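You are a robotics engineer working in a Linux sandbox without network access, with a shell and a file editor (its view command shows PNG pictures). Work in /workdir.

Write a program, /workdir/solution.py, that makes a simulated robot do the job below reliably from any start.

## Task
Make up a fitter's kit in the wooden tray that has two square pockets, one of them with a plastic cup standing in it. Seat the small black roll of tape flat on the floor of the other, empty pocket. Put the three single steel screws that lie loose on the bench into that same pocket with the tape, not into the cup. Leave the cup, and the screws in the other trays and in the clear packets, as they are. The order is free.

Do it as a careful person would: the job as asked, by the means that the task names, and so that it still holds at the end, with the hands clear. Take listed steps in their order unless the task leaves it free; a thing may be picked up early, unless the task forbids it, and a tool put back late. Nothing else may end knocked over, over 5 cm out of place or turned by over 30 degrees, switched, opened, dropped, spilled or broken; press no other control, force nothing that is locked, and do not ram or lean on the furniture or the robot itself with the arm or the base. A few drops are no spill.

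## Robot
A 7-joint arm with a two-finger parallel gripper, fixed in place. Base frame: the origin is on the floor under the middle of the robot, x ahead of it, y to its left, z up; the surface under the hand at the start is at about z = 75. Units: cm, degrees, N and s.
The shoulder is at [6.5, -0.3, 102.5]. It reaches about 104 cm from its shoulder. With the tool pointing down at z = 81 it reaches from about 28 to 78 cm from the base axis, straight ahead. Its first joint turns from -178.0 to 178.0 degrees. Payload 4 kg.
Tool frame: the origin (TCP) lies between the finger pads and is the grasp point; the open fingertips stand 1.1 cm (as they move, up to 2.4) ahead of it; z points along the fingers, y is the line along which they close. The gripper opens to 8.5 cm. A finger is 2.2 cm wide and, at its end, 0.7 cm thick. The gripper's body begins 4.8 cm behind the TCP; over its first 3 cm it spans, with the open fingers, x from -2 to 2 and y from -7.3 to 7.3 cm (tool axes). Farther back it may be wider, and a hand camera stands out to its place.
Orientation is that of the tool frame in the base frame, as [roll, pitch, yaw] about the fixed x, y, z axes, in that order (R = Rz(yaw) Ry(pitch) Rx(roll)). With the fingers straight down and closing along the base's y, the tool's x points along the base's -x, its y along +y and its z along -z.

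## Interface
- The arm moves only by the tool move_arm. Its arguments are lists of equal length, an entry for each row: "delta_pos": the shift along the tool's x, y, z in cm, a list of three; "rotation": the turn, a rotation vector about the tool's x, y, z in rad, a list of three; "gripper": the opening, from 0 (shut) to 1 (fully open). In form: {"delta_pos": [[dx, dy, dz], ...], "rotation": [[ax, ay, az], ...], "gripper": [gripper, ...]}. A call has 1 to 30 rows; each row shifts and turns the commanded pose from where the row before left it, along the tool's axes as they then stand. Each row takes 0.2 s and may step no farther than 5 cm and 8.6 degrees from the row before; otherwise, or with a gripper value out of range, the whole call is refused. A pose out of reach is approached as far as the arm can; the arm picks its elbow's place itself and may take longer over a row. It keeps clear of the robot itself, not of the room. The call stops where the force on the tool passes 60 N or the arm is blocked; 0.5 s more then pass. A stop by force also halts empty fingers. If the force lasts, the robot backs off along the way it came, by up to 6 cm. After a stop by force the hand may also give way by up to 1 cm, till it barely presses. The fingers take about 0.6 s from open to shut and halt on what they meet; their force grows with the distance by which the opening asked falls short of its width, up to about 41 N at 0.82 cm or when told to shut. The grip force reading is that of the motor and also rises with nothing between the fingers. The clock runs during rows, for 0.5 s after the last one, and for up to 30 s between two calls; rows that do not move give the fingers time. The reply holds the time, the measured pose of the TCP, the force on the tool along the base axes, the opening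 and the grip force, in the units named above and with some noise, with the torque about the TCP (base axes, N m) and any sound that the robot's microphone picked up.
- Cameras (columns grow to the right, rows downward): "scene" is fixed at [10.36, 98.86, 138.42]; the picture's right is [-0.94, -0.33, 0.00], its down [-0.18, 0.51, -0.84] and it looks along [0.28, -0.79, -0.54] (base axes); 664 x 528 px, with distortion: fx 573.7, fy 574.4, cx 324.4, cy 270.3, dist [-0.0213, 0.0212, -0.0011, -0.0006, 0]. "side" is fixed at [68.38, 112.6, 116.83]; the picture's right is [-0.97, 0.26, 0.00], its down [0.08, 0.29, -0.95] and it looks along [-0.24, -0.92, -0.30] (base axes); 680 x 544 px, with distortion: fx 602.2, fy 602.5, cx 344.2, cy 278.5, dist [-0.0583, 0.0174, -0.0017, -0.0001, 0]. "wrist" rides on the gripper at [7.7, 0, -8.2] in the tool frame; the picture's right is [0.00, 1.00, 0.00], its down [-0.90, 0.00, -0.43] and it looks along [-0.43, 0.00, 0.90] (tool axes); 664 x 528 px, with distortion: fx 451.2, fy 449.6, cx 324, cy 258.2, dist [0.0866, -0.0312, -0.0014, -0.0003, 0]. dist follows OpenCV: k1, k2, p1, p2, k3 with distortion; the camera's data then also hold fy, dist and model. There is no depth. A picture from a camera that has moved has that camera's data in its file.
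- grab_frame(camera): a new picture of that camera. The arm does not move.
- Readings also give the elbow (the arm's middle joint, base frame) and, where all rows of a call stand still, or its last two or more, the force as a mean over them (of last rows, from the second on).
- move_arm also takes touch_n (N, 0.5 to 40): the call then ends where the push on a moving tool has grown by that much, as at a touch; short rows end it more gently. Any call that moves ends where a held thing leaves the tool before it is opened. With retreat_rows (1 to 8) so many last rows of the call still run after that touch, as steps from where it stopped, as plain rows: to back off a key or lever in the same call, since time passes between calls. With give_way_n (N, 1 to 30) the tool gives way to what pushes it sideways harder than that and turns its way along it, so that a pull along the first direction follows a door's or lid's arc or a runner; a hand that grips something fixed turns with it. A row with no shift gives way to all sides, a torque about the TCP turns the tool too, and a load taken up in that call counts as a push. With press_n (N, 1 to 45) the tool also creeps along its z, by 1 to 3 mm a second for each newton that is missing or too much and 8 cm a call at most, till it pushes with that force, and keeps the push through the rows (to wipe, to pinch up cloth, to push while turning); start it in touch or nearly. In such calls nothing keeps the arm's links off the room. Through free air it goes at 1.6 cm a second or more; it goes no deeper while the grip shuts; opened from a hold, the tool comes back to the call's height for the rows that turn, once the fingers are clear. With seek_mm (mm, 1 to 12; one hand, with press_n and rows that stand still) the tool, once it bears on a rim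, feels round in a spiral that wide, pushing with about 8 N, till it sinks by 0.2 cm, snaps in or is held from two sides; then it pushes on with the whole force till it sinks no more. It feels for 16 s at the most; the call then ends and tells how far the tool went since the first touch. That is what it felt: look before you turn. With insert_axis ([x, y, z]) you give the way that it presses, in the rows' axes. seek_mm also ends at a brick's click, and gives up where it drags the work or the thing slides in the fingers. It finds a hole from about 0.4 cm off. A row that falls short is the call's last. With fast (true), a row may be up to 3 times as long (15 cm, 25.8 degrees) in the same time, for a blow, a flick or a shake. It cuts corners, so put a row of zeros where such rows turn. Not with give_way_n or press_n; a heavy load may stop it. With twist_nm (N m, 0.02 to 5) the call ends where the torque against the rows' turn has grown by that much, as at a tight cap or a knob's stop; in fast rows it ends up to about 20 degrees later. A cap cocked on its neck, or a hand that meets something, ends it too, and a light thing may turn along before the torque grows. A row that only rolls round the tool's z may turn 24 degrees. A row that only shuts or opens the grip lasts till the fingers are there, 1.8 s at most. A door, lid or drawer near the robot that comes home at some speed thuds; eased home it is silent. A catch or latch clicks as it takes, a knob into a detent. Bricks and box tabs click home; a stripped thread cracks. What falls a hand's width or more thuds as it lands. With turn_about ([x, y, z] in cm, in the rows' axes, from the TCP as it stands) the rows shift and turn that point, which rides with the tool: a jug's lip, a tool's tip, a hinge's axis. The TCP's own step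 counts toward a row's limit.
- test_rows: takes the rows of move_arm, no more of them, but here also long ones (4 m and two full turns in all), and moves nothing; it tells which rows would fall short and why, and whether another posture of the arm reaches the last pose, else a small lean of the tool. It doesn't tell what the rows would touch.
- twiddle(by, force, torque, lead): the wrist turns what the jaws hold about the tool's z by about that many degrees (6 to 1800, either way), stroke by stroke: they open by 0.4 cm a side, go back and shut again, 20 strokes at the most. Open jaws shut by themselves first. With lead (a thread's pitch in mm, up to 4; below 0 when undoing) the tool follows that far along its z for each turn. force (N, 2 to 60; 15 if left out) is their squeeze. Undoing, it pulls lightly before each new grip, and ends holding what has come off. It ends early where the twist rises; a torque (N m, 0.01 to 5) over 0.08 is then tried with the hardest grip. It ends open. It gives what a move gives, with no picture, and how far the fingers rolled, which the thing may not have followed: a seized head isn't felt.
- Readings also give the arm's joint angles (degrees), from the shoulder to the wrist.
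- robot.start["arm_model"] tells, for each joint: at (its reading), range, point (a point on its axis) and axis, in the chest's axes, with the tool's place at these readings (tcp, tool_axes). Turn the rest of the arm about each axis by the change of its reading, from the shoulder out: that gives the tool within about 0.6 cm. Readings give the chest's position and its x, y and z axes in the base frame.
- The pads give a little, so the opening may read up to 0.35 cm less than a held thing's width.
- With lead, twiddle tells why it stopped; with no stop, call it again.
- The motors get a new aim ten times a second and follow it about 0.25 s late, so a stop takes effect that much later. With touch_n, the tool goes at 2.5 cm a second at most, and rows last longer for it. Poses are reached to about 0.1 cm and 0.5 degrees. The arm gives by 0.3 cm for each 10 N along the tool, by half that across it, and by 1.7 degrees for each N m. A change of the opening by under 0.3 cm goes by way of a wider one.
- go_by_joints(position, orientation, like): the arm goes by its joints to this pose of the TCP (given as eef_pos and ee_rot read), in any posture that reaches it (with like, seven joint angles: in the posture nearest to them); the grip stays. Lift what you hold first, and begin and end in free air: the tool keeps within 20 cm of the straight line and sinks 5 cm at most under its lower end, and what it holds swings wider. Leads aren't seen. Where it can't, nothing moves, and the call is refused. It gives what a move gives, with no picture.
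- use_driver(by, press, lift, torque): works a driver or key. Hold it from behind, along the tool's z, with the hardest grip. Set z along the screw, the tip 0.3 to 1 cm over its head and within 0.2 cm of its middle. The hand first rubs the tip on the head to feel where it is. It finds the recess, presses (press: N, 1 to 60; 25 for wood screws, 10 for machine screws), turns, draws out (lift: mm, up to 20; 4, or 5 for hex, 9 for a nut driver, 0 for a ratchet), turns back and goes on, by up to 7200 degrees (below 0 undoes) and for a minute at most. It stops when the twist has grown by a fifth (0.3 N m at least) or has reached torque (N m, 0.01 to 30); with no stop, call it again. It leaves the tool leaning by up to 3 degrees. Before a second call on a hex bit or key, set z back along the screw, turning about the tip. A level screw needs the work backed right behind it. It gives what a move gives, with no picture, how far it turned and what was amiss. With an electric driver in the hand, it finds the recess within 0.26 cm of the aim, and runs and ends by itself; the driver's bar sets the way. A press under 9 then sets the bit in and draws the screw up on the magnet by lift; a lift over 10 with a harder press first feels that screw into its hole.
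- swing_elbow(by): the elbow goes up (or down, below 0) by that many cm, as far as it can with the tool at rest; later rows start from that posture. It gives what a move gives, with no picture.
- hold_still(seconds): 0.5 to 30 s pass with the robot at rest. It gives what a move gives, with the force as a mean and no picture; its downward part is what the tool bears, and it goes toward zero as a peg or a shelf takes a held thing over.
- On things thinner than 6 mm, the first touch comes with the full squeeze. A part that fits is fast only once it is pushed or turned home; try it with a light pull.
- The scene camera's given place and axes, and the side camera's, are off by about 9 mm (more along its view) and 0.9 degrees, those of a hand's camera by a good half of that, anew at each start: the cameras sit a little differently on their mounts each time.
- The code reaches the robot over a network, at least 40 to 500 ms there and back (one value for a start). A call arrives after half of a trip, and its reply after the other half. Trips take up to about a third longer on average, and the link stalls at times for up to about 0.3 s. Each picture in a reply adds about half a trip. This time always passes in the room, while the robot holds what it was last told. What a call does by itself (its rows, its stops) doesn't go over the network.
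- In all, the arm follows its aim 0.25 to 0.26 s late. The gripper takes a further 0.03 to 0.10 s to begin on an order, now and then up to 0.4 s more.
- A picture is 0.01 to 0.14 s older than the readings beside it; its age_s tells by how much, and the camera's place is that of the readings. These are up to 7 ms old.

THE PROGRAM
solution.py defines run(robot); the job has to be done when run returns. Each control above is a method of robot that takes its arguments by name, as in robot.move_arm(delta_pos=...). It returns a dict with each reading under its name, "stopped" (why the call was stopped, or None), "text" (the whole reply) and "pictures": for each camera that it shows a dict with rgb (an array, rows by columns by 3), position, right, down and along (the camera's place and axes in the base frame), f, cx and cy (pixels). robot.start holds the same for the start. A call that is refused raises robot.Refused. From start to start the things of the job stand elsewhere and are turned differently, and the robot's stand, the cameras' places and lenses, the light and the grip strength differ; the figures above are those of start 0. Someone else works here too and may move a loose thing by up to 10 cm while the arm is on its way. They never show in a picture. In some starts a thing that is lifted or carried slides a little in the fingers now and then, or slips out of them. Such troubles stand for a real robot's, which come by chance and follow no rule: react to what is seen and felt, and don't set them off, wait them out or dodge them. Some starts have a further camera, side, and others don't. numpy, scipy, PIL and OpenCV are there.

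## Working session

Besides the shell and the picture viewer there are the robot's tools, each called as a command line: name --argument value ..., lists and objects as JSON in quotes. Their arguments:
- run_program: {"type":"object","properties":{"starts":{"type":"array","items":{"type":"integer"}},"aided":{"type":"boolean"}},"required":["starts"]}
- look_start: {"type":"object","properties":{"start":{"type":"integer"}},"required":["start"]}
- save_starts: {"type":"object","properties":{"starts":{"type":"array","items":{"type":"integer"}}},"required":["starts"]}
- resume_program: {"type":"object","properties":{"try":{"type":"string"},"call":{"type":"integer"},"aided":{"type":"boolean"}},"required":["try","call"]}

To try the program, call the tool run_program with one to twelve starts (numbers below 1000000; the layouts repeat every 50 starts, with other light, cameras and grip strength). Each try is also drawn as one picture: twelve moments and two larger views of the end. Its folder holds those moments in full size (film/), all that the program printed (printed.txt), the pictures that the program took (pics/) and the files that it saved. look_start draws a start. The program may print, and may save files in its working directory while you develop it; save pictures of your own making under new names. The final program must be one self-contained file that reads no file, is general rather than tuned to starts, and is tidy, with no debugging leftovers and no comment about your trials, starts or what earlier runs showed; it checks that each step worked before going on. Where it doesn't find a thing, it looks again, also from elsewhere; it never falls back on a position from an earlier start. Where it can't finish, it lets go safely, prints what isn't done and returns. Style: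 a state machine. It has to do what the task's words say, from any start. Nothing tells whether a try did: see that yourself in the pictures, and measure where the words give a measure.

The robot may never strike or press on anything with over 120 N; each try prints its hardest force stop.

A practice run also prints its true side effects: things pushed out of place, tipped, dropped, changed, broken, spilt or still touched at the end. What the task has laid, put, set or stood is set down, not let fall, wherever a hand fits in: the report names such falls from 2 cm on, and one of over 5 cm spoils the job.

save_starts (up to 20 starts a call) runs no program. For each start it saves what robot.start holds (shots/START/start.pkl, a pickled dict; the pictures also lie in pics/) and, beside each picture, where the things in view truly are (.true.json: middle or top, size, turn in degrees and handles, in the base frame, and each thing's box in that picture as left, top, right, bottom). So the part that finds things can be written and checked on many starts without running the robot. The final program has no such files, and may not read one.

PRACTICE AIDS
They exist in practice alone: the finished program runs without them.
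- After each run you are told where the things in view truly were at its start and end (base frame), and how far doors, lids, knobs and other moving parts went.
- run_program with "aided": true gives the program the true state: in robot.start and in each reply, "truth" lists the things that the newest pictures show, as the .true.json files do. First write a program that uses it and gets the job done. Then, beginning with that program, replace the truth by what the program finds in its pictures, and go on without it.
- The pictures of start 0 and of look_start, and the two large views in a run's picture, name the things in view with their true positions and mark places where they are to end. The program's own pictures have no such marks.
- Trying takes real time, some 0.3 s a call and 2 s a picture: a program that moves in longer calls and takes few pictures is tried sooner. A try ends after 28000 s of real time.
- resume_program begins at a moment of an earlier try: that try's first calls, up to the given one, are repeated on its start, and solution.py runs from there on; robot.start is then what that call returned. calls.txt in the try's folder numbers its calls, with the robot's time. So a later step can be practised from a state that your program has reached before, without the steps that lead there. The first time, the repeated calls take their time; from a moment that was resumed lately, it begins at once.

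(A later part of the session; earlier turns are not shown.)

View /tmp/a.png

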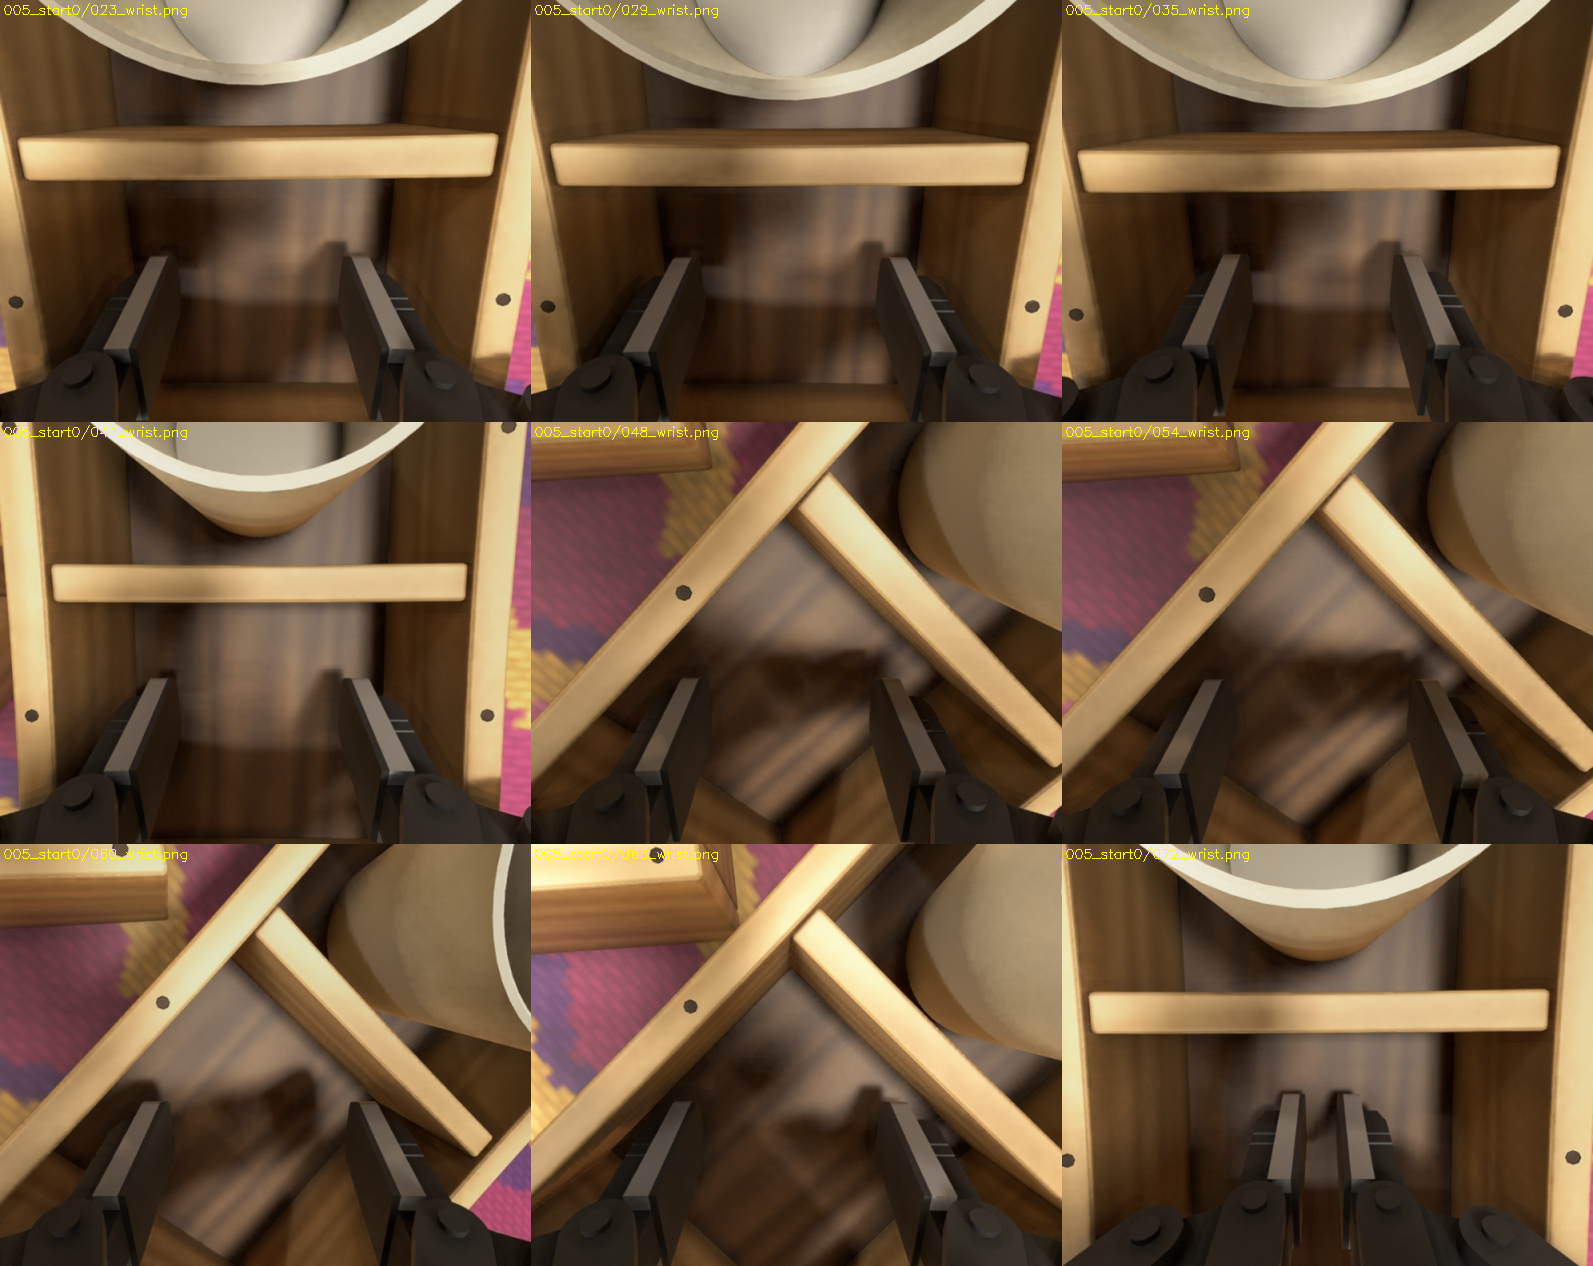

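```bash
cd /workdir; grep -A3 "aim \[ 58" runs/004_start0/printed.txt | cut -c1-400 | head -3; python3 -c "
import pickle
for i in range(20):
    s=pickle.load(open(f'shots/{i}/start.pkl','rb')); p=s['pictures']['wrist']
    print(i,s['eef_pos'],s['joint angles'],p['f'],p['cx'],p['cy'],p['dist'])
"
cat > dev/aided.py <<'EOF'
import time, pickle
import numpy as np, cv2
from scipy.spatial.transform import Rotation as Rot, Slerp

AXIS = np.array([6.0, 0.0]); SHOULDER_Z = 102.5; HAND = 30.95; BENCH = 75.0
UP = np.array([0, 0, 1.0])
def wrap(a, span=360.0): return (a + span / 2) % span - span / 2
def unit(d): return np.array([np.cos(np.radians(d)), np.sin(np.radians(d)), 0.0])
def bearing(p): return np.degrees(np.arctan2(p[1] - AXIS[1], p[0] - AXIS[0]))
def radius(p): return np.hypot(p[0] - AXIS[0], p[1] - AXIS[1])
def polar(r, b, z): return np.array([*AXIS, z]) + r * unit(b)
def tip(w): return np.sqrt(5.75**2 - (w / 2 - 0.55)**2) - 3.3
def lean(heading, tilt, yaw=None):
    down = Rot.from_euler('xyz', [180, 0, heading if yaw is None else yaw], degrees=True)
    return Rot.from_rotvec(np.radians(tilt) * unit(heading - 90)) * down
def stretch(p, R):
    w = p - HAND * R.apply(UP)
    return np.hypot(radius(w) - 0.5, w[2] - SHOULDER_Z)
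def least_tilt(tip_p, heading, yaw=None, lo=0, w=1.0, far=72.3):
    for t in np.arange(lo, 50, 1.0):
        R = lean(heading, t, yaw)
        if stretch(tip_p - tip(w) * R.apply(UP), R) <= far: return t
    return None

class Arm:
    def __init__(s, robot):
        s.r = robot; s.grip = 8.5; s.take(robot.start)
    def take(s, r):
        s.last = r; s.p = np.array(r['eef_pos'], float); s.R = Rot.from_euler('xyz', r['ee_rot'], degrees=True)
    def tip(s): return s.p + s.R.apply(UP) * tip(s.last['opening'])
    def go(s, way, grip=None, step=4.5, turn=8.0, still=0, note='', **kw):
        if grip is not None: s.grip = grip
        dp, dr = [], []
        p, R = s.p, s.R
        for q, Q in way:
            rv = (R.inv() * Q).as_rotvec()
            n = max(1, int(np.ceil(max(np.linalg.norm(q - p) / step, np.degrees(np.linalg.norm(rv)) / turn))))
            for i in range(n):
                dp.append(R.inv().apply((q - p) / n).tolist()); dr.append((rv / n).tolist())
                R = R * Rot.from_rotvec(rv / n)
            p = q
        dp += [[0, 0, 0]] * still; dr += [[0, 0, 0]] * still
        for i in range(0, len(dp), 30):
            s.take(s.r.move_arm(delta_pos=dp[i:i+30], rotation=dr[i:i+30], gripper=[s.grip / 8.5] * len(dp[i:i+30]), **kw))
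            if s.last['stopped']: break
        extra = [l for l in s.last['text'].split('\n') if l.split(':')[0] not in ('t','eef_pos','ee_rot','contact_force','moment','opening','finger_force','joint angles','elbow','chest position','chest axes','mean force',"joints allow a turn about the tool's z of",'truth')]
        print(note, 't', s.last['t'], 'tip', s.tip().round(2), 'err', (s.p - p).round(2), 'rot', np.degrees((s.R.inv() * R).magnitude()).round(1), 'F', s.last['contact_force'], 'open', s.last['opening'], s.last['finger_force'], 'j', np.round(s.last['joint angles']).astype(int), [e[:150] for e in extra])
        return s.last
    def arc(s, q, Q):
        n = max(1, int(abs(bearing(q) - bearing(s.p)) / 10))
        sl = Slerp([0, 1], Rot.concatenate([s.R, Q])); way = []
        for u in np.linspace(0, 1, n + 1)[1:]:
            mix = lambda a, b: a + (b - a) * u
            way.append((polar(mix(radius(s.p), radius(q)), mix(bearing(s.p), bearing(q)), mix(s.p[2], q[2])), sl(u)))
        return way

def run(robot):
    a = Arm(robot); log = []
    def shot(note):
        r = robot.grab_frame(camera='wrist')
        log.append(dict(note=note, pic=r['pictures']['wrist'], truth=r['truth'], p=a.p, R=a.R.as_matrix(), opening=a.last['opening']))
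        print('  shot', note, [(t['name'][:5], t['centre'], t['yaw'], t['tilt']) for t in r['truth'] if t['name'] in ('screw', 'black insulating tape', 'divided wooden tray')])
        return r['truth']
    def at(t, R, w): return (t - tip(w) * R.apply(UP), R)
    known = {}
    first = True
    for r, b, z, t in ((45, 62, 112, 25), (68, 62, 108, 28), (48, 36, 112, 25), (66, 10, 110, 36)):
        p, R = polar(r, b, z), lean(b, t)
        if first:
            a.take(robot.go_by_joints(position=p.tolist(), orientation=R.as_euler('xyz', degrees=True).tolist(), like=[b, 15, 0, 85, 0, 55, 0])); first = False
            print(a.last['text'])
        else: a.go(a.arc(p, R), note='survey')
        tr = shot('survey')
        for x in tr:
            if x['name'] in ('screw', 'black insulating tape', 'divided wooden tray near part'):
                known[(x['name'], tuple(np.round(np.array(x.get('centre', x.get('top')))[:2])))] = x
    pk = [x for x in known.values() if 'near' in x['name']][0]
    c = np.array(pk['top']); hd = pk['yaw']; u = unit(hd); v = unit(hd + 90)
    for off, z, t, sp in ((-4, 98, 32, 0), (1, 90, 28, -50)):
        a.go([(np.array([*(c + u * off)[:2], z]), lean(hd, t, hd + sp))], note='tray'); shot('tray')
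    tilt = least_tilt(c + UP * 3, hd, lo=8)
    print('pocket', c, hd, tilt)
    todo = [x for x in known.values() if 'tape' in x['name']] + [x for x in known.values() if x['name'] == 'screw']
    k = 0
    def nearest(tr, name, p):
        l = [x for x in tr if x['name'] == name and np.linalg.norm(np.array(x['centre'])[:2] - c[:2]) > 6]
        return min(l, key=lambda x: np.linalg.norm(np.array(x['centre']) - p)) if l else None
    for x in todo:
        name = x['name']; is_tape = name != 'screw'
        for attempt in range(4):
            p = np.array(x['centre']); b = bearing(p)
            R = lean(b, max(20 if radius(p) > 42 else 8, least_tilt(p + UP * 14, b)))
            a.go([(a.p + UP * max(0, 88 - a.p[2]), a.R)]) if a.p[2] < 86 else None
            a.go(a.arc(p + UP * 14 - unit(b) * 2, R), grip=8.5, note='look')
            x = nearest(shot('look ' + name), name, p) or x; p = np.array(x['centre']); b = bearing(p)
            if is_tape:
                h = b if radius(p) > 40 else b - 80
                R = lean(h, tilt); w = 6.8; g = np.array([*(p + unit(h) * 0.5)[:2], p[2] - 0.9 + 0.95])
            else:
                yaw = b + wrap(x['yaw'] - b, 180); w = 1.7
                if abs(yaw - b) > 55 and least_tilt(p + UP, b) > 0:
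                    yaw = b + wrap(yaw + 90 - b, 180); w = 2.8; print('LENGTHWISE')
                t = least_tilt(p + UP, yaw); R = lean(yaw, t)
                g = np.array([*p[:2], p[2] - 0.2]) + (unit(yaw) * 1.1 * np.cos(np.radians(t)) * (0.8 if t > 5 else 0) + UP * 1.1 * np.sin(np.radians(t)))
                print('GRASP tilt', t, 'off', yaw - b)
            z = R.apply(UP)
            a.go([at(g - z * 3.5, R, w)], grip=w, note='hover')
            x2 = nearest(shot('hover ' + name), name, p)
            if x2 is None or np.linalg.norm(np.array(x2['centre']) - p) > 0.3:
                print('MOVED', x2); x = x2 or x; continue
            if is_tape:
                a.go([at(g, R, w)], step=0.5, touch_n=3, note='down')
            else:
                a.go([at(g + UP * 0.8, R, w)], note='near')
                a.go([at(g - UP * 0.6, R, w)], step=0.2, touch_n=2.5, note='down')
            a.go([(a.p, a.R)], grip=0, still=3, note='shut')
            r = a.go([(a.p - z * 3, a.R)], step=1.5, note='lift')
            x = nearest(shot('held ' + name), name, p) or x
            if x['centre'][2] < p[2] + 1.5: print('MISSED'); continue
            R = lean(hd, tilt); z = R.apply(UP); w = a.last['opening']
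            goal = c + (u * -0.9 + UP * 1.45 if is_tape else u * 2.7 + v * (k - 1) * 0.7 + UP * (0.3 + 1.1 * np.sin(np.radians(tilt))))
            over = goal - z / -z[2] * (82.6 + is_tape - goal[2])
            gate = np.array([*(c - u * 13)[:2], 84.0])
            r = a.go([(a.p + (84.5 - a.tip()[2]) * UP - unit(b) * max(0, radius(a.p) - 66), a.R)], note='up')
            if not r['stopped']: r = a.go(a.arc(*at(gate, R, w)) + [at(over, R, w)], note='carry')
            x = nearest(shot('over ' + name), name, a.p) or x
            if r['stopped']:
                print('DROPPED'); robot.hold_still(seconds=1); x = nearest(shot('drop ' + name), name, a.p) or x; continue
            r = a.go([at(goal, R, w)], step=0.5, touch_n=2.5, note='lower')
            a.go([(a.p, a.R)], grip=5.3 if is_tape else w + 0.7, still=2, note='open')
            a.go([at(over, R, w)], step=2, note='out')
            a.go([(np.array([*(c - u * 2)[:2], 89.0]), lean(hd, 30))], grip=8.5, note='check')
            shot('check ' + name)
            k += not is_tape
            break
    pickle.dump(log, open('log.pkl', 'wb'))
EOF
cp dev/aided.py solution.py
```

```text
--- aim [ 58.  75. 100.] [180. -30.  75.] real 2.8 [] None
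{'t': 34.8, 'eef_pos': [43.42, 63.67, 97.27], 'ee_rot': [-180.0, -9.0, 60.4], 'contact_force': [-0.5, -0.4, 1.1], 'opening': 4.8, 'finger_force': 0.1, 'joint angles': [59.9, 68.3, 21.0, 2.9, -20.8, 99.9, 1.5]} t: 34.8
shot [('black insulating tape', [24.2, 48.2, 75.9], [4.9, 4.7, 1.8], 8.0, [75.0, 76.8])]
0 [26.61, 37.49, 103.81] [60.1, 17.1, -1.2, 87.5, 0.4, 75.3, 118.6] 451.2 324.0 258.2 [ 0.0866 -0.0312 -0.0014 -0.0003  0.    ]
1 [28.95, 31.58, 111.75] [51.5, 10.5, -2.9, 81.6, 0.5, 87.9, 125.6] 451.2 324.0 258.2 [ 0.0866 -0.0312 -0.0014 -0.0003  0.    ]
2 [23.16, 39.73, 103.13] [65.4, 18.0, -1.4, 87.5, 0.5, 74.5, 113.1] 451.2 324.0 258.2 [ 0.0866 -0.0312 -0.0014 -0.0003  0.    ]
3 [29.78, 22.99, 112.53] [42.6, 2.3, -1.2, 89.6, 0.0, 88.1, 136.1] 451.2 324.0 258.2 [ 0.0866 -0.0312 -0.0014 -0.0003  0.    ]
4 [46.44, -10.06, 111.88] [3.9, 14.3, 24.6, 77.5, -5.9, 89.4, -159.9] 451.2 324.0 258.2 [ 0.0866 -0.0312 -0.0014 -0.0003  0.    ]
5 [19.32, 41.72, 103.01] [71.5, 18.7, -0.8, 86.7, 0.3, 74.5, 107.6] 451.2 324.0 258.2 [ 0.0866 -0.0312 -0.0014 -0.0003  0.    ]
6 [42.89, 16.54, 110.4] [1.5, 14.8, -30.2, 80.8, 7.4, 86.4, 148.7] 451.2 324.0 258.2 [ 0.0866 -0.0312 -0.0014 -0.0003  0.    ]
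7 [39.1, 24.18, 112.12] [29.4, 13.5, -8.9, 77.3, 2.1, 89.3, 141.9] 451.2 324.0 258.2 [ 0.0866 -0.0312 -0.0014 -0.0003  0.    ]
8 [50.43, 16.78, 103.39] [-4.9, 29.2, -42.3, 77.8, 19.5, 80.3, 143.0] 451.2 324.0 258.2 [ 0.0866 -0.0312 -0.0014 -0.0003  0.    ]
9 [32.37, 33.79, 109.47] [52.8, 15.9, 1.3, 78.8, -0.4, 85.4, 128.5] 451.2 324.0 258.2 [ 0.0866 -0.0312 -0.0014 -0.0003  0.    ]
10 [45.56, 6.3, 111.01] [-32.3, 20.9, -60.7, 79.9, 18.1, 89.6, 153.1] 451.2 324.0 258.2 [ 0.0866 -0.0312 -0.0014 -0.0003  0.    ]
11 [17.93, 42.35, 108.42] [75.0, 17.5, 1.3, 78.4, -0.4, 84.1, 106.2] 451.2 324.0 258.2 [ 0.0866 -0.0312 -0.0014 -0.0003  0.    ]
12 [47.33, 16.81, 103.27] [-6.2, 25.4, -43.3, 83.7, 17.5, 77.8, 142.0] 451.2 324.0 258.2 [ 0.0866 -0.0312 -0.0014 -0.0003  0.    ]
13 [45.31, 7.69, 106.59] [-33.0, 24.1, -65.3, 86.9, 22.0, 83.0, 146.9] 451.2 324.0 258.2 [ 0.0866 -0.0312 -0.0014 -0.0003  0.    ]
14 [53.56, 0.99, 102.74] [-34.7, 39.2, -68.4, 78.1, 36.1, 86.1, 148.9] 451.2 324.0 258.2 [ 0.0866 -0.0312 -0.0014 -0.0003  0.    ]
15 [43.68, 14.37, 111.14] [-6.4, 15.5, -36.9, 79.6, 9.2, 87.9, 150.1] 451.2 324.0 258.2 [ 0.0866 -0.0312 -0.0014 -0.0003  0.    ]
16 [45.3, -7.86, 111.47] [3.7, 11.9, 19.6, 80.9, -4.0, 87.9, -164.3] 451.2 324.0 258.2 [ 0.0866 -0.0312 -0.0014 -0.0003  0.    ]
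17 [46.14, 8.57, 109.47] [-34.1, 31.6, -79.6, 80.6, 31.1, 92.6, 137.8] 451.2 324.0 258.2 [ 0.0866 -0.0312 -0.0014 -0.0003  0.    ]
18 [44.52, 14.54, 107.77] [-14.5, 20.3, -50.2, 83.4, 15.6, 83.4, 144.2] 451.2 324.0 258.2 [ 0.0866 -0.0312 -0.0014 -0.0003  0.    ]
19 [33.86, 31.1, 110.28] [49.2, 14.3, 1.7, 79.4, -0.4, 86.3, 132.4] 451.2 324.0 258.2 [ 0.0866 -0.0312 -0.0014 -0.0003  0.    ]
```

run_program --starts '[2,3]' --aided true

```text
start 2: the program crashed; ended at 80 s after 60 calls; force stops 0; side effects: screw was dropped, not set down; screw was let fall 6 cm into its place; picture: runs/006_start2/film.png
truly, at the start (base frame, cm): black insulating tape middle [41.1, 60.2, 75.9], turned -136.0 degrees; screw middle [40.7, 66.5, 75.2], turned 170.0 degrees; screw middle [42.7, 78.2, 75.2], turned 117.0 degrees; screw middle [43.2, 53.7, 75.2], turned 90.0 degrees; spare phone middle [36.4, 28.2, 75.5], turned -82.0 degrees; blanking plate middle [50.4, 32.4, 76.8], turned 180.0 degrees; earbud case lid middle [44.9, 18.2, 77.4], turned to -0.0 degrees (shut 0.0, open 100.0); earbud case middle [44.9, 18.4, 76.0], turned -42.0 degrees; blanking plate middle [55.3, 32.7, 76.6], turned 37.0 degrees; blanking plate middle [56.8, 33.5, 78.2], turned -97.0 degrees; blanking plate middle [55.6, 30.0, 76.5], turned -180.0 degrees; green bottle cap middle [54.1, 26.2, 76.2], turned -90.0 degrees; fennel sachet middle [55.5, 26.1, 75.4], its own corners [[51.4, 29.6, 75.4], [51.4, 22.6, 75.4], [59.5, 22.6, 75.4], [59.5, 29.6, 75.4]], 100% lying open
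truly, at the end (base frame, cm): black insulating tape middle [86.5, 18.2, 76.6], turned 83.0 degrees; screw middle [87.3, 21.1, 75.9], turned 125.0 degrees; screw middle [42.7, 78.2, 75.2], turned 117.0 degrees; screw middle [43.2, 53.7, 75.2], turned 90.0 degrees; green card scrap middle [56.0, 83.4, 75.3], its own corners [[53.1, 85.0, 75.3], [56.6, 80.2, 75.3], [58.9, 81.8, 75.2], [55.4, 86.6, 75.4]], 100% lying open; clear wrapper middle [58.4, 72.5, 75.4], its own corners [[61.3, 66.8, 75.2], [63.0, 76.7, 75.2], [56.0, 78.3, 75.5], [53.5, 68.7, 75.2]], 98% lying open; clear wrapper middle [64.8, 91.1, 75.5], its own corners [[60.2, 88.6, 75.2], [67.6, 86.8, 76.4], [69.5, 93.2, 75.2], [61.7, 95.5, 75.4]], 95% lying open; piano switch rocker middle [70.9, 83.4, 77.1], turned to 0.0 degrees (shut 0.0, open 10.0); wrapped piano switch middle [70.9, 83.4, 76.1], turned -35.0 degrees; piano switch rocker middle [71.7, 70.4, 77.1], turned to 0.0 degrees (shut 0.0, open 10.0); packed screw middle [69.5, 65.7, 75.5], turned -105.0 degrees; clear switch sleeve middle [71.0, 68.6, 76.1], its own corners [[71.0, 74.8, 76.2], [67.0, 63.5, 75.9], [70.8, 62.1, 75.9], [75.0, 73.4, 76.2]], 84% lying open; wrapped screw packet middle [69.9, 65.5, 75.7], its own corners [[69.3, 67.8, 75.6], [67.8, 64.2, 75.6], [70.5, 63.1, 75.7], [71.8, 66.7, 75.7]], 100% lying open; wrapped piano switch middle [71.7, 70.4, 76.1], turned -110.0 degrees; clear switch sleeve middle [72.5, 82.3, 76.1], its own corners [[66.4, 83.9, 76.2], [76.2, 77.1, 75.7], [78.6, 80.5, 75.7], [68.9, 87.4, 76.2]], 85% lying open; wrapped screw packet middle [66.6, 57.4, 75.7], its own corners [[68.4, 55.9, 75.7], [67.5, 59.6, 75.6], [64.7, 58.9, 75.7], [65.7, 55.2, 75.7]], 100% lying open
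truly, parts that move: earbud case lid turns from 0 (shut) to 100 (open) degrees: -0 at the start, -0 to -0 on the way, -0 at the end; piano switch rocker turns from 0 (shut) to 10 (open) degrees: 0 at the start, 0 to 0 on the way, 0 at the end; piano switch rocker turns from 0 (shut) to 10 (open) degrees: 0 at the start, 0 to 0 on the way, 0 at the end; piano switch rocker turns from 0 (shut) to 10 (open) degrees: 0 at the start, 0 to 0 on the way, 0 at the end; piano switch rocker turns from 0 (shut) to 10 (open) degrees: 0 at the start, 0 to 0 on the way, 0 at the end

up t 63.8 tip [37.76 57.47 84.45] err [-0.14 -0.32 -0.05] rot 0.1 F [-1.1, 0.2, 0.6] open 0.54 18.2 j [64 57  9 48 -8 76 -8] []
carry t 69.2 tip [87.21 17.03 82.51] err [-0.09 -0.11 -0.09] rot 0.5 F [0.3, 0.7, -1.0] open 0.54 18.9 j [ 12  80  27   2 -26  80  -1] []
  shot over screw [('black', [86.5, 18.2, 76.6], 83.0, 180), ('screw', [87.3, 17.1, 82.8], 9.0, 90), ('screw', [42.7, 78.2, 75.2], 117.0, 5), ('screw', [43.2, 53.7, 75.2], 90.0, 5), ('divid', [90.8, 18.6, 77.9], 11.0, 0)]
lower t 71.3 tip [87.4  17.26 81.58] err [-1.9  -0.26  5.24] rot 0.4 F [-0.3, -1.3, -0.2] open 0.54 18.9 j [ 13  80  34   2 -33  80  -1] ['out of reach, approached as far as the arm can: row 3 (row 3: joint 4 at its end (1 is at the shoulder); short by 0.6 cm and 0.0 degrees)']
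open t 72.7 tip [87.4  17.27 81.58] err [0.   0.01 0.01] rot 0.0 F [0.8, -0.3, 0.3] open 1.2 0.0 j [ 13  80  34   2 -33  80  -1] []
out t 73.6 tip [87.22 17.07 82.56] err [-0.08 -0.08 -0.03] rot 0.3 F [-0.2, 0.5, 0.0] open 1.2 0.0 j [ 12  80  33   1 -33  81  -1] []
check t 75.2 tip [85.26 17.51 88.13] err [0.19 0.08 0.08] rot 0.4 F [0.1, 0.2, -0.2] open 8.52 0.1 j [ 24  59  31  51 -35  47  16] []
  shot check screw [('black', [86.5, 18.2, 76.6], 83.0, 180), ('screw', [87.3, 21.1, 75.9], 125.0, 90), ('screw', [42.7, 78.2, 75.2], 117.0, 5), ('screw', [43.2, 53.7, 75.2], 90.0, 5), ('divid', [90.8, 18.6, 77.9], 11.0, 0)]
look t 80.0 tip [42.06 77.04 88.33] err [-0.02  0.19  0.1 ] rot 0.5 F [-0.3, 0.2, -0.3] open 8.52 0.1 j [ 70  67  25  28 -26  59   7] []
  shot look screw [('black', [86.5, 18.2, 76.6], 83.0, 180), ('screw', [87.3, 21.1, 75.9], 125.0, 90), ('screw', [42.7, 78.2, 75.2], 117.0, 5), ('screw', [43.2, 53.7, 75.2], 90.0, 5)]
AttributeError: 'NoneType' object has no attribute 'radians'

The above exception was the direct cause of the following exception:

Traceback (most recent call last):
  File "solution.py", line 103, in run
    t = least_tilt(p + UP, yaw); R = lean(yaw, t)
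                                     ~~~~^^^^^^^^
  File "solution.py", line 15, in lean
    return Rot.from_rotvec(np.radians(tilt) * unit(heading - 90)) * down
                           ~~~~~~~~~~^^^^^^
TypeError: loop of ufunc does not support argument 0 of type NoneType which has no callable radians method

start 3: the program ran to its end; ended at 139 s after 102 calls; force stops 0; side effects: screw was dropped, not set down; screw was let fall 6 cm into its place; screw was let fall 4 cm into its place; picture: runs/006_start3/film.png
truly, at the start (base frame, cm): black insulating tape middle [34.3, 43.2, 75.9], turned -146.0 degrees; screw middle [45.6, 40.8, 75.2], turned 89.0 degrees; screw middle [37.8, 73.6, 75.2], turned 58.0 degrees; screw middle [48.7, 65.4, 75.2], turned -92.0 degrees; spare phone middle [36.4, 28.2, 75.5], turned -82.0 degrees; earbud case lid middle [44.9, 18.2, 77.4], turned to -0.0 degrees (shut 0.0, open 100.0); earbud case middle [44.9, 18.3, 76.0], turned -42.0 degrees; blanking plate middle [50.4, 32.4, 76.8], turned 180.0 degrees; green bottle cap middle [54.1, 26.2, 76.2], turned -90.0 degrees; blanking plate middle [55.6, 30.0, 76.5], turned -180.0 degrees; blanking plate middle [56.8, 33.5, 78.2], turned -97.0 degrees
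truly, at the end (base frame, cm): black insulating tape middle [87.3, 17.9, 76.6], turned 46.0 degrees; divided wooden tray near part top [86.5, 17.7, 75.7], turned 11.0 degrees; screw middle [87.0, 17.6, 75.9], turned 155.0 degrees; screw middle [38.0, 73.6, 75.2], turned 62.0 degrees; screw middle [87.2, 17.8, 76.2], turned 35.0 degrees; divided wooden tray middle [90.8, 18.5, 77.9], turned 11.0 degrees; plastic cup middle [95.5, 19.5, 79.5], turned -90.0 degrees; screw tray middle [84.8, 32.7, 77.9], turned -29.0 degrees; oil bottle cap middle [67.4, 20.5, 76.6], turned 111.0 degrees; clear wrapper middle [71.0, 29.4, 75.6], its own corners [[67.2, 29.5, 75.6], [71.6, 25.7, 76.4], [74.8, 29.1, 75.3], [70.3, 33.0, 76.2]], 100% lying open; blanking plate middle [103.3, 22.4, 76.5], turned 32.0 degrees; pink string middle [67.2, 24.1, 75.4]; small oil bottle middle [65.3, 19.6, 76.5], turned 111.0 degrees; blanking plate middle [105.5, 15.8, 76.1], turned 149.0 degrees; blanking plate middle [105.4, 20.3, 75.5], turned 8.0 degrees; piano switch middle [76.5, 39.3, 76.4], turned -94.0 degrees
truly, parts that move: earbud case lid turns from 0 (shut) to 100 (open) degrees: -0 at the start, -0 to -0 on the way, -0 at the end; piano switch rocker turns from 0 (shut) to 10 (open) degrees: 0 at the start, 0 to 0 on the way, 0 at the end; piano switch rocker turns from 0 (shut) to 10 (open) degrees: 0 at the start, 0 to 0 on the way, 0 at the end; piano switch rocker turns from 0 (shut) to 10 (open) degrees: 0 at the start, 0 to 0 on the way, 0 at the end; piano switch rocker turns from 0 (shut) to 10 (open) degrees: 0 at the start, 0 to 0 on the way, 0 at the end
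75.9], 155.0, 5), ('screw', [38.0, 73.6, 75.2], 62.0, 5), ('screw', [48.7, 65.4, 75.2], -92.0, 5)]
near t 118.9 tip [48.81 66.36 76.29] err [0.07 0.1  0.26] rot 0.3 F [0.2, 0.9, 0.1] open 1.68 0.1 j [54 81  0 10 -7 79 34] []
down t 120.9 tip [48.62 66.24 75.21] err [-0.1  -0.01  0.58] rot 0.3 F [-0.1, 0.4, -0.1] open 1.65 0.0 j [54 81  0 10 -7 78 34] ["stopped in row 7: the force on the tool changed by as much as was asked; the commanded pose now lies on the row's line, as far along as the tool got"]
shut t 122.6 tip [48.61 66.24 75.2 ] err [-0.01  0.   -0.01] rot 0.0 F [0.1, 1.1, -0.6] open 0.53 40.9 j [54 81  0 11 -7 78 34] []
lift t 123.7 tip [48.53 65.57 78.11] err [-0.06 -0.05 -0.02] rot 0.0 F [-0.2, -0.2, -0.5] open 0.53 41.4 j [54 77  0 15 -7 78 35] []
  shot held screw [('black', [87.3, 17.9, 76.6], 46.0, 180), ('screw', [87.0, 17.6, 75.9], 155.0, 5), ('screw', [38.0, 73.6, 75.2], 62.0, 5), ('screw', [48.5, 64.8, 78.2], -92.0, 6)]
up t 126.3 tip [41.92 55.63 84.58] err [-0.2  -0.12  0.08] rot 0.0 F [-0.5, -0.2, -0.1] open 0.53 41.3 j [52 49 -3 65 -6 56 37] []
carry t 130.7 tip [87.08 17.85 82.76] err [-0.08  0.03  0.16] rot 0.4 F [0.7, -0.3, 0.1] open 0.53 40.9 j [ 13  79  21   2 -20  80  -1] ['out of reach, approached as far as the arm can: row 16 (row 16: joint 4 at its end (1 is at the shoulder); short by 0.5 cm and 0.0 degrees)']
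  shot over screw [('black', [87.3, 17.9, 76.6], 46.0, 180), ('screw', [87.0, 17.6, 75.9], 155.0, 5), ('screw', [38.0, 73.6, 75.2], 62.0, 5), ('screw', [86.2, 17.7, 82.6], -169.0, 1), ('divid', [90.8, 18.5, 77.9], 11.0, 0)]
lower t 134.3 tip [87.6  18.04 79.91] err [-1.58 -0.18  3.57] rot 0.6 F [0.5, 0.6, 0.1] open 0.53 40.6 j [ 13  82  35   2 -35  78  -1] ['out of reach, approached as far as the arm can: row 7 (row 7: joint 4 at its end (1 is at the shoulder); short by 0.6 cm and 0.0 degrees)']
open t 135.8 tip [87.61 18.01 79.92] err [ 0.01 -0.04  0.01] rot 0.2 F [0.1, 0.0, -0.4] open 1.2 0.1 j [ 13  81  35   2 -35  78  -1] []
out t 137.1 tip [87.05 17.87 82.58] err [-0.11  0.05 -0.01] rot 0.6 F [0.2, -0.6, -0.7] open 1.2 0.1 j [ 13  79  38   2 -37  81  -1] []
check t 138.9 tip [85.2  17.3  88.08] err [ 0.13 -0.13  0.04] rot 0.5 F [-0.1, 0.4, -0.3] open 8.5 0.0 j [ 25  59  33  52 -38  47  17] []
  shot check screw [('black', [87.3, 17.9, 76.6], 46.0, 180), ('screw', [87.0, 17.6, 75.9], 155.0, 5), ('screw', [38.0, 73.6, 75.2], 62.0, 5), ('screw', [87.2, 17.8, 76.2], 35.0, 162), ('divid', [90.8, 18.5, 77.9], 11.0, 0)]
```

```bash
cd /workdir; grep -v "^  shot\|^chest\|^moment" runs/006_start3/printed.txt | cut -c1-190 | sed 's/the force on the tool changed.*//' | sed -n 8,75p; ls runs/006_start3
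```

```text
elbow: [6.97, 0.23, 144.59]
survey t 9.8 tip [ 38.16  60.63 107.12] err [-0.    0.14  0.1 ] rot 0.4 F [-0.1, 0.5, 0.6] open 8.5 0.0 j [57 33 -9 62  6 58 -4] []
survey t 12.4 tip [ 45.26  28.31 110.6 ] err [ 0.05 -0.18 -0.41] rot 0.4 F [-0.2, 1.1, -0.3] open 8.5 0.1 j [34  5 -2 94  0 56  0] []
survey t 15.0 tip [ 71.62  11.69 109.5 ] err [-0.01  0.12  0.4 ] rot 0.4 F [-0.1, 0.2, 0.4] open 8.5 0.2 j [15 24  8 76 -6 45  4] []
tray t 16.7 tip [83.36 16.81 97.14] err [ 0.21 -0.24  0.07] rot 0.4 F [-1.3, 0.7, 0.8] open 8.5 0.1 j [16 48  8 54 -7 46  2] []
tray t 19.3 tip [87.86 18.03 88.86] err [-0.12  0.04 -0.17] rot 0.2 F [-0.5, -0.6, 0.1] open 8.5 0.1 j [ 17  64  17  34 -17  56 -46] []
pocket [86.5 17.7 75.7] 11.0 18.0
look t 23.2 tip [33.43 41.66 88.69] err [ 0.02 -0.18 -0.18] rot 0.4 F [0.2, 0.8, 0.5] open 8.5 0.0 j [ 53  24  -4 112   5  25  -4] []
hover t 24.5 tip [33.79 42.55 79.26] err [-0.18 -0.17 -0.03] rot 0.3 F [0.1, -0.1, -0.4] open 6.83 0.1 j [ 54  35  -3 113   6  14  -5] []
down t 27.1 tip [34.58 43.81 76.  ] err [0.   0.2  0.04] rot 0.1 F [-0.3, -0.3, -1.0] open 6.83 0.0 j [ 56  40  -2 111   6  11  -6] []
shut t 28.8 tip [34.66 43.9  75.54] err [ 0.01 -0.03 -0.03] rot 0.0 F [-0.4, 0.1, 0.2] open 4.88 44.0 j [ 56  40  -2 111   6  11  -6] []
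lift t 29.8 tip [34.06 43.09 78.38] err [-0.09 -0.03 -0.01] rot 0.0 F [0.8, -0.2, 0.4] open 4.88 43.5 j [ 55  36  -2 112   6  14  -6] []
up t 31.1 tip [34.08 43.11 84.57] err [0.02 0.02 0.07] rot 0.1 F [-0.3, 0.1, -0.4] open 4.88 43.8 j [ 54  29  -4 109   5  24  -5] []
carry t 35.2 tip [83.71 17.33 83.34] err [ 0.14  0.2  -0.24] rot 0.2 F [0.2, 0.7, -1.0] open 4.7 35.4 j [14 65  4 34 -4 62  0] []
lower t 37.5 tip [84.37 17.33 81.28] err [-1.24 -0.2   4.16] rot 0.3 F [-0.4, 0.6, 1.2] open 4.7 35.4 j [14 68  4 31 -4 63  0] ["stopped in row 7: 
open t 39.0 tip [84.25 17.33 81.44] err [-0.09  0.01  0.04] rot 0.0 F [-0.5, 0.2, 0.3] open 5.37 0.1 j [14 68  4 31 -4 63  0] []
out t 40.0 tip [83.49 17.12 83.5 ] err [-0.04 -0.   -0.19] rot 0.2 F [-0.4, -0.9, 0.6] open 5.37 0.1 j [14 65  4 35 -4 62  0] []
check t 41.1 tip [85.14 17.35 88.12] err [ 0.07 -0.07  0.06] rot 0.3 F [0.1, 0.9, 0.3] open 8.53 0.1 j [14 57  4 51 -4 42  0] []
look t 44.4 tip [44.51 39.66 88.2 ] err [0.03 0.03 0.02] rot 0.6 F [-0.2, -0.6, -0.1] open 8.53 0.1 j [ 44  30  -3 102   4  28  -4] []
GRASP tilt 0.0 off 43.14490260373328
hover t 46.5 tip [45.47 40.78 78.36] err [-0.12 -0.02 -0.14] rot 0.5 F [0.4, 0.5, 0.3] open 1.67 0.1 j [ 38  50 -15  77  14  55  34] []
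near t 47.7 tip [45.64 40.72 75.87] err [ 0.05 -0.08  0.07] rot 0.4 F [-1.1, -0.1, -0.3] open 1.67 0.0 j [ 38  52 -15  78  14  52  33] []
down t 49.8 tip [45.59 40.82 74.98] err [-0.02  0.02  0.58] rot 0.3 F [-0.2, -1.0, 0.3] open 1.67 0.6 j [ 38  53 -14  79  15  51  32] ["stopped in row 7: 
shut t 51.5 tip [45.6  40.82 74.98] err [0.01 0.   0.  ] rot 0.0 F [0.8, 0.6, -0.4] open 0.53 40.8 j [ 38  53 -14  79  15  51  32] []
lift t 52.5 tip [45.53 40.81 78.08] err [-0.07 -0.01  0.1 ] rot 0.0 F [0.4, -0.2, -0.1] open 0.53 41.5 j [ 38  50 -15  78  14  54  33] []
up t 53.9 tip [45.53 40.87 84.49] err [ 0.    0.06 -0.01] rot 0.0 F [0.2, -0.1, -0.6] open 0.53 40.9 j [ 37  45 -16  74  13  62  34] []
carry t 58.6 tip [87.27 17.16 82.33] err [-0.03  0.01 -0.27] rot 0.2 F [-0.5, -0.6, -0.6] open 0.53 41.3 j [12 80  3  2 -3 80 -1] []
lower t 60.2 tip [87.35 17.16 81.86] err [-1.94 -0.37  5.52] rot 0.3 F [0.9, -0.1, -0.5] open 0.53 41.3 j [12 81  4  1 -4 80 -1] ['out of reach, approached as far as the arm can: row 2 (row 
open t 61.7 tip [87.37 17.18 81.91] err [0.01 0.02 0.06] rot 0.0 F [0.2, -0.5, -0.1] open 1.19 0.1 j [12 81  4  1 -4 80 -1] []
out t 62.7 tip [87.21 17.19 82.58] err [-0.09  0.04 -0.01] rot 0.2 F [0.5, 0.3, -0.1] open 1.19 0.0 j [12 80  4  2 -4 80 -1] []
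check t 64.3 tip [85.23 17.51 88.05] err [0.14 0.08 0.02] rot 0.2 F [-0.3, 0.2, 0.8] open 8.46 0.0 j [14 57  3 51 -3 43  0] []
look t 69.3 tip [37.06 71.81 88.16] err [-0.1  -0.3   0.01] rot 0.2 F [0.2, 0.0, 0.0] open 8.46 0.0 j [65 60 -5 40  5 60 -2] []
GRASP tilt 14.0 off -8.632506596772856
hover t 70.8 tip [37.94 73.87 78.96] err [0.15 0.25 0.3 ] rot 0.4 F [-0.1, -0.5, 1.1] open 1.73 0.0 j [ 67  78  -2  13   4  76 -10] []
near t 71.9 tip [38.21 74.26 76.06] err [-0.06 -0.08 -0.02] rot 0.6 F [-0.8, -0.1, 1.5] open 1.73 0.0 j [ 67  79  -2  14   5  72 -10] []
down t 73.5 tip [38.   74.   75.26] err [-0.26 -0.32  0.59] rot 0.3 F [1.1, -0.4, 0.1] open 1.73 0.1 j [ 67  79  -2  16   5  71 -11] ["stopped in row 5: 
shut t 75.3 tip [38.04 74.06 75.53] err [0.04 0.06 0.25] rot 0.1 F [-0.1, -0.8, 3.7] open 0.01 34.4 j [ 67  79  -2  15   5  72 -11] []
lift t 76.5 tip [37.89 73.9  76.25] err [ 0.23  0.46 -2.19] rot 0.1 F [0.3, 0.2, -0.5] open 0.01 31.2 j [ 67  78  -2  17   5  71 -11] ['stopped in row 3: the held thing left the tool; the co
MISSED
 t 79.2 tip [37.9  73.71 84.88] err [ 0.   -0.2  -0.77] rot 0.5 F [0.0, 1.0, 1.1] open 0.01 31.8 j [ 68  78  -2   1   4  86 -10] ['out of reach, approached as far as the arm can: row 3 (row 
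look t 80.6 tip [37.03 72.09 88.15] err [-0.13 -0.02 -0.01] rot 0.2 F [0.0, -0.8, -0.1] open 8.49 0.0 j [65 60 -4 39  4 61 -2] []
GRASP tilt 14.0 off -7.632506596772856
hover t 82.0 tip [37.73 73.66 78.71] err [-0.09  0.05  0.05] rot 0.3 F [0.4, 0.2, -0.1] open 1.72 0.0 j [67 75 -2 18  4 72 -9] []
near t 83.2 tip [38.08 74.24 76.08] err [-0.16 -0.09  0.01] rot 0.1 F [0.2, -1.0, -0.3] open 1.72 0.1 j [67 81 -2 11  4 75 -9] []
down t 85.3 tip [38.38 74.34 75.24] err [0.14 0.01 0.57] rot 0.2 F [0.3, 0.0, 0.5] open 1.72 0.0 j [67 83 -1  7  4 76 -9] ["stopped in row 7: 
shut t 87.0 tip [38.39 74.39 75.58] err [0.01 0.05 0.32] rot 0.1 F [-0.2, -1.1, 3.6] open 0.01 33.9 j [67 83 -1  7  4 76 -9] []
lift t 88.1 tip [38.19 74.04 75.88] err [ 0.17  0.27 -2.61] rot 0.0 F [-0.1, 1.2, 0.6] open 0.01 32.1 j [67 80 -2 13  4 73 -9] ['stopped in row 3: the held thing left the tool; the commanded
MISSED
 t 90.3 tip [38.08 73.86 82.33] err [-0.12 -0.19 -3.32] rot 0.2 F [-0.6, 0.3, 0.1] open 0.01 31.6 j [67 80  0  2  2 84 -8] ['out of reach, approached as far as the arm can: row 3 (row 3: joi
look t 91.7 tip [37.35 72.2  87.9 ] err [-0.    0.08 -0.26] rot 0.0 F [-0.3, 0.2, -0.9] open 8.49 0.1 j [66 61 -2 38  2 61 -1] []
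GRASP tilt 14.0 off -1.5014343240479064
hover t 93.2 tip [37.95 73.44 78.97] err [-0.05 -0.17  0.31] rot 0.1 F [0.0, 0.0, -0.6] open 1.69 0.1 j [66 75 -2 18  2 72 -2] []
near t 94.5 tip [38.46 74.3  75.89] err [ 0.1  -0.07 -0.18] rot 0.1 F [0.3, 0.4, -0.3] open 1.69 0.0 j [66 82 -1  9  2 76 -2] []
down t 96.6 tip [38.34 74.42 75.27] err [-0.02  0.05  0.6 ] rot 0.1 F [-0.5, -0.5, 0.9] open 1.69 0.0 j [66 82 -1  8  2 76 -2] ["stopped in row 7: 
shut t 98.3 tip [38.3  74.49 75.58] err [-0.04  0.07  0.29] rot 0.1 F [-0.3, 0.0, 2.9] open 0.01 33.9 j [66 82 -1  8  2 76 -2] []
lift t 99.5 tip [38.28 74.25 76.05] err [ 0.29  0.42 -2.44] rot 0.1 F [-0.1, 0.4, 0.5] open 0.01 34.0 j [66 81 -1 11  2 74 -2] ['stopped in row 3: the held thing left the tool; the commanded
MISSED
 t 102.1 tip [38.27 73.96 82.41] err [-0.02 -0.3  -3.24] rot 0.4 F [1.1, 0.6, -0.2] open 0.01 33.2 j [67 80  6  2 -6 84 -1] ['out of reach, approached as far as the arm can: row 3 (row 3: jo
look t 103.6 tip [37.39 72.36 88.23] err [0.05 0.15 0.06] rot 0.4 F [-0.1, -0.4, 0.5] open 8.52 0.0 j [68 61  5 37 -6 62  2] []
GRASP tilt 14.0 off -4.529867540667297
hover t 105.5 tip [37.98 73.62 78.81] err [-0.03 -0.08  0.15] rot 0.1 F [0.0, -0.4, 1.1] open 1.7 0.1 j [68 76  7 17 -6 73 -4] []
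near t 106.5 tip [38.37 74.52 76.29] err [-0.04  0.06  0.22] rot 0.2 F [-0.1, -0.7, 1.5] open 1.7 0.1 j [67 82  7  8 -6 76 -5] []
down t 108.6 tip [38.46 74.41 75.22] err [ 0.06 -0.04  0.55] rot 0.1 F [0.0, 0.3, 0.6] open 1.78 0.4 j [67 82  7  8 -6 76 -4] ["stopped in row 7: 
shut t 110.2 tip [38.52 74.43 75.56] err [0.06 0.02 0.32] rot 0.2 F [0.8, -0.2, 3.6] open 0.0 33.8 j [67 82  7  8 -6 76 -4] []
lift t 111.4 tip [38.4  74.12 76.14] err [ 0.22  0.33 -2.33] rot 0.0 F [1.1, 1.1, 2.0] open 0.0 31.4 j [68 79  7 14 -6 73 -4] ['stopped in row 3: the held thing left the tool; the commanded 
MISSED
 t 113.6 tip [38.33 73.79 82.35] err [-0.07 -0.33 -3.3 ] rot 0.1 F [0.2, 0.7, -0.6] open 0.0 31.2 j [67 79 10  2 -9 85 -5] ['out of reach, approached as far as the arm can: row 3 (row 3: joi
look t 115.7 tip [47.7  63.97 88.2 ] err [-0.11 -0.07  0.02] rot 0.3 F [-0.6, -1.0, -1.1] open 8.54 0.0 j [60 56  8 48 -8 56  4] []
calls.txt
film
film.png
log.pkl
pics
printed.txt
solution.py
```

```bash
cd /workdir; python3 - <<'EOF'
import pickle,numpy as np
m=pickle.load(open('shots/0/start.pkl','rb'))['arm_model']
P=np.array(m['point']);print(np.linalg.norm(P[1]-P[3]),np.linalg.norm(P[3]-P[5]),np.linalg.norm(P[5]-m['tcp']),np.linalg.norm(P[1]-P[5]))
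EOF
sed '/^def run/,$d' dev/aided.py > dev/lib.py; cp dev/lib.py solution.py; cat >> solution.py <<'EOF'
import io, contextlib
def run(robot):
    a = Arm(robot); rng=np.random.default_rng(int(robot.start['eef_pos'][0]*100)); out=[]; log=[]
    def at(t, R, w): return (t - tip(w) * R.apply(UP), R)
    p, R = polar(50, 55, 100), lean(55, 20)
    a.take(robot.go_by_joints(position=p.tolist(), orientation=R.as_euler('xyz', degrees=True).tolist(), like=[55, 15, 0, 85, 0, 55, 0]))
    def screws(note=''):
        r=robot.grab_frame(camera='wrist'); log.append(dict(note=note, pic=r['pictures']['wrist'], truth=r['truth'], p=a.p, R=a.R.as_matrix(), opening=a.last['opening']))
        return [t for t in r['truth'] if t['name']=='screw']
    x=min(screws(),key=lambda t:np.linalg.norm(np.array(t['centre'][:2])-[36,50]))
    for n in range(36):
      with contextlib.redirect_stdout(io.StringIO()):
        p=np.array(x['centre']); b=bearing(p); t=rng.choice([12,20,28])
        h=b+rng.uniform(-45,45); off=wrap(x['yaw']-h); co,si=np.cos(np.radians(off)),np.sin(np.radians(off))
        R=lean(h,t); z=R.apply(UP); w=1.8*abs(si)+0.55*abs(co)+1.0
        back=rng.choice([0.15,0.3,0.45])
        corner=np.array([*p[:2],75.0])+unit(h)*(0.8*co-back)
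        g=corner+1.1*R.apply([1,0,0])
        a.go([at(g+UP*2.5,R,w)],grip=w)
        a.go([at(g+UP*0.6,R,w)])
        a.go([at(g-UP*0.5,R,w)],step=0.2,touch_n=2.5)
        e=a.tip()-g
        r=a.go([(a.p,a.R)],grip=0,still=2); F=r['contact_force'][2]; o1=r['opening']
        low=a.p.copy(); 
        r=a.go([(a.p+UP*2,a.R)],step=1); ok=r['opening']>0.15 and not r['stopped']; o2=r['opening']
        y=min(screws('held'),key=lambda t:np.linalg.norm(np.array(t['centre'])-p))
        if ok:
            d=np.clip(np.array([36,50,0])-[*p[:2],0],-1.5,1.5); Q=Rot.from_euler('z',wrap(b-h)+rng.uniform(-50,50),degrees=True)*a.R
            T=a.tip()+d
            a.go([at(T,Q,o2),at(T-UP*1.9,Q,o2)])
        a.go([(a.p,a.R),(a.p,a.R),(a.p,a.R),(a.p+UP*3,a.R)],grip=max(o2,0.6)+0.8)
        x=min(screws('free'),key=lambda t:np.linalg.norm(np.array(t['centre'])-a.tip()))
      out.append('T tilt %d off %4d back %.2f real %.2f dy %.2f dz %.2f F %.1f open %.2f %.2f z %.1f off2 %4d tl %d %s'%(t,abs(off),back,back-e@unit(h),e@unit(h+90),e[2],F,o1,o2,y['centre'][2],abs(wrap(y['yaw']-h)),y['tilt'],'OK' if ok and y['centre'][2]>76.3 else 'FAIL'))
    open('out.txt','w').write('\n'.join(out)+'\n'); pickle.dump(log, open('log.pkl', 'wb'))
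EOF
```

```text
42.07446494015105 31.440143129445197 30.95000807754337 53.59335406559288
```

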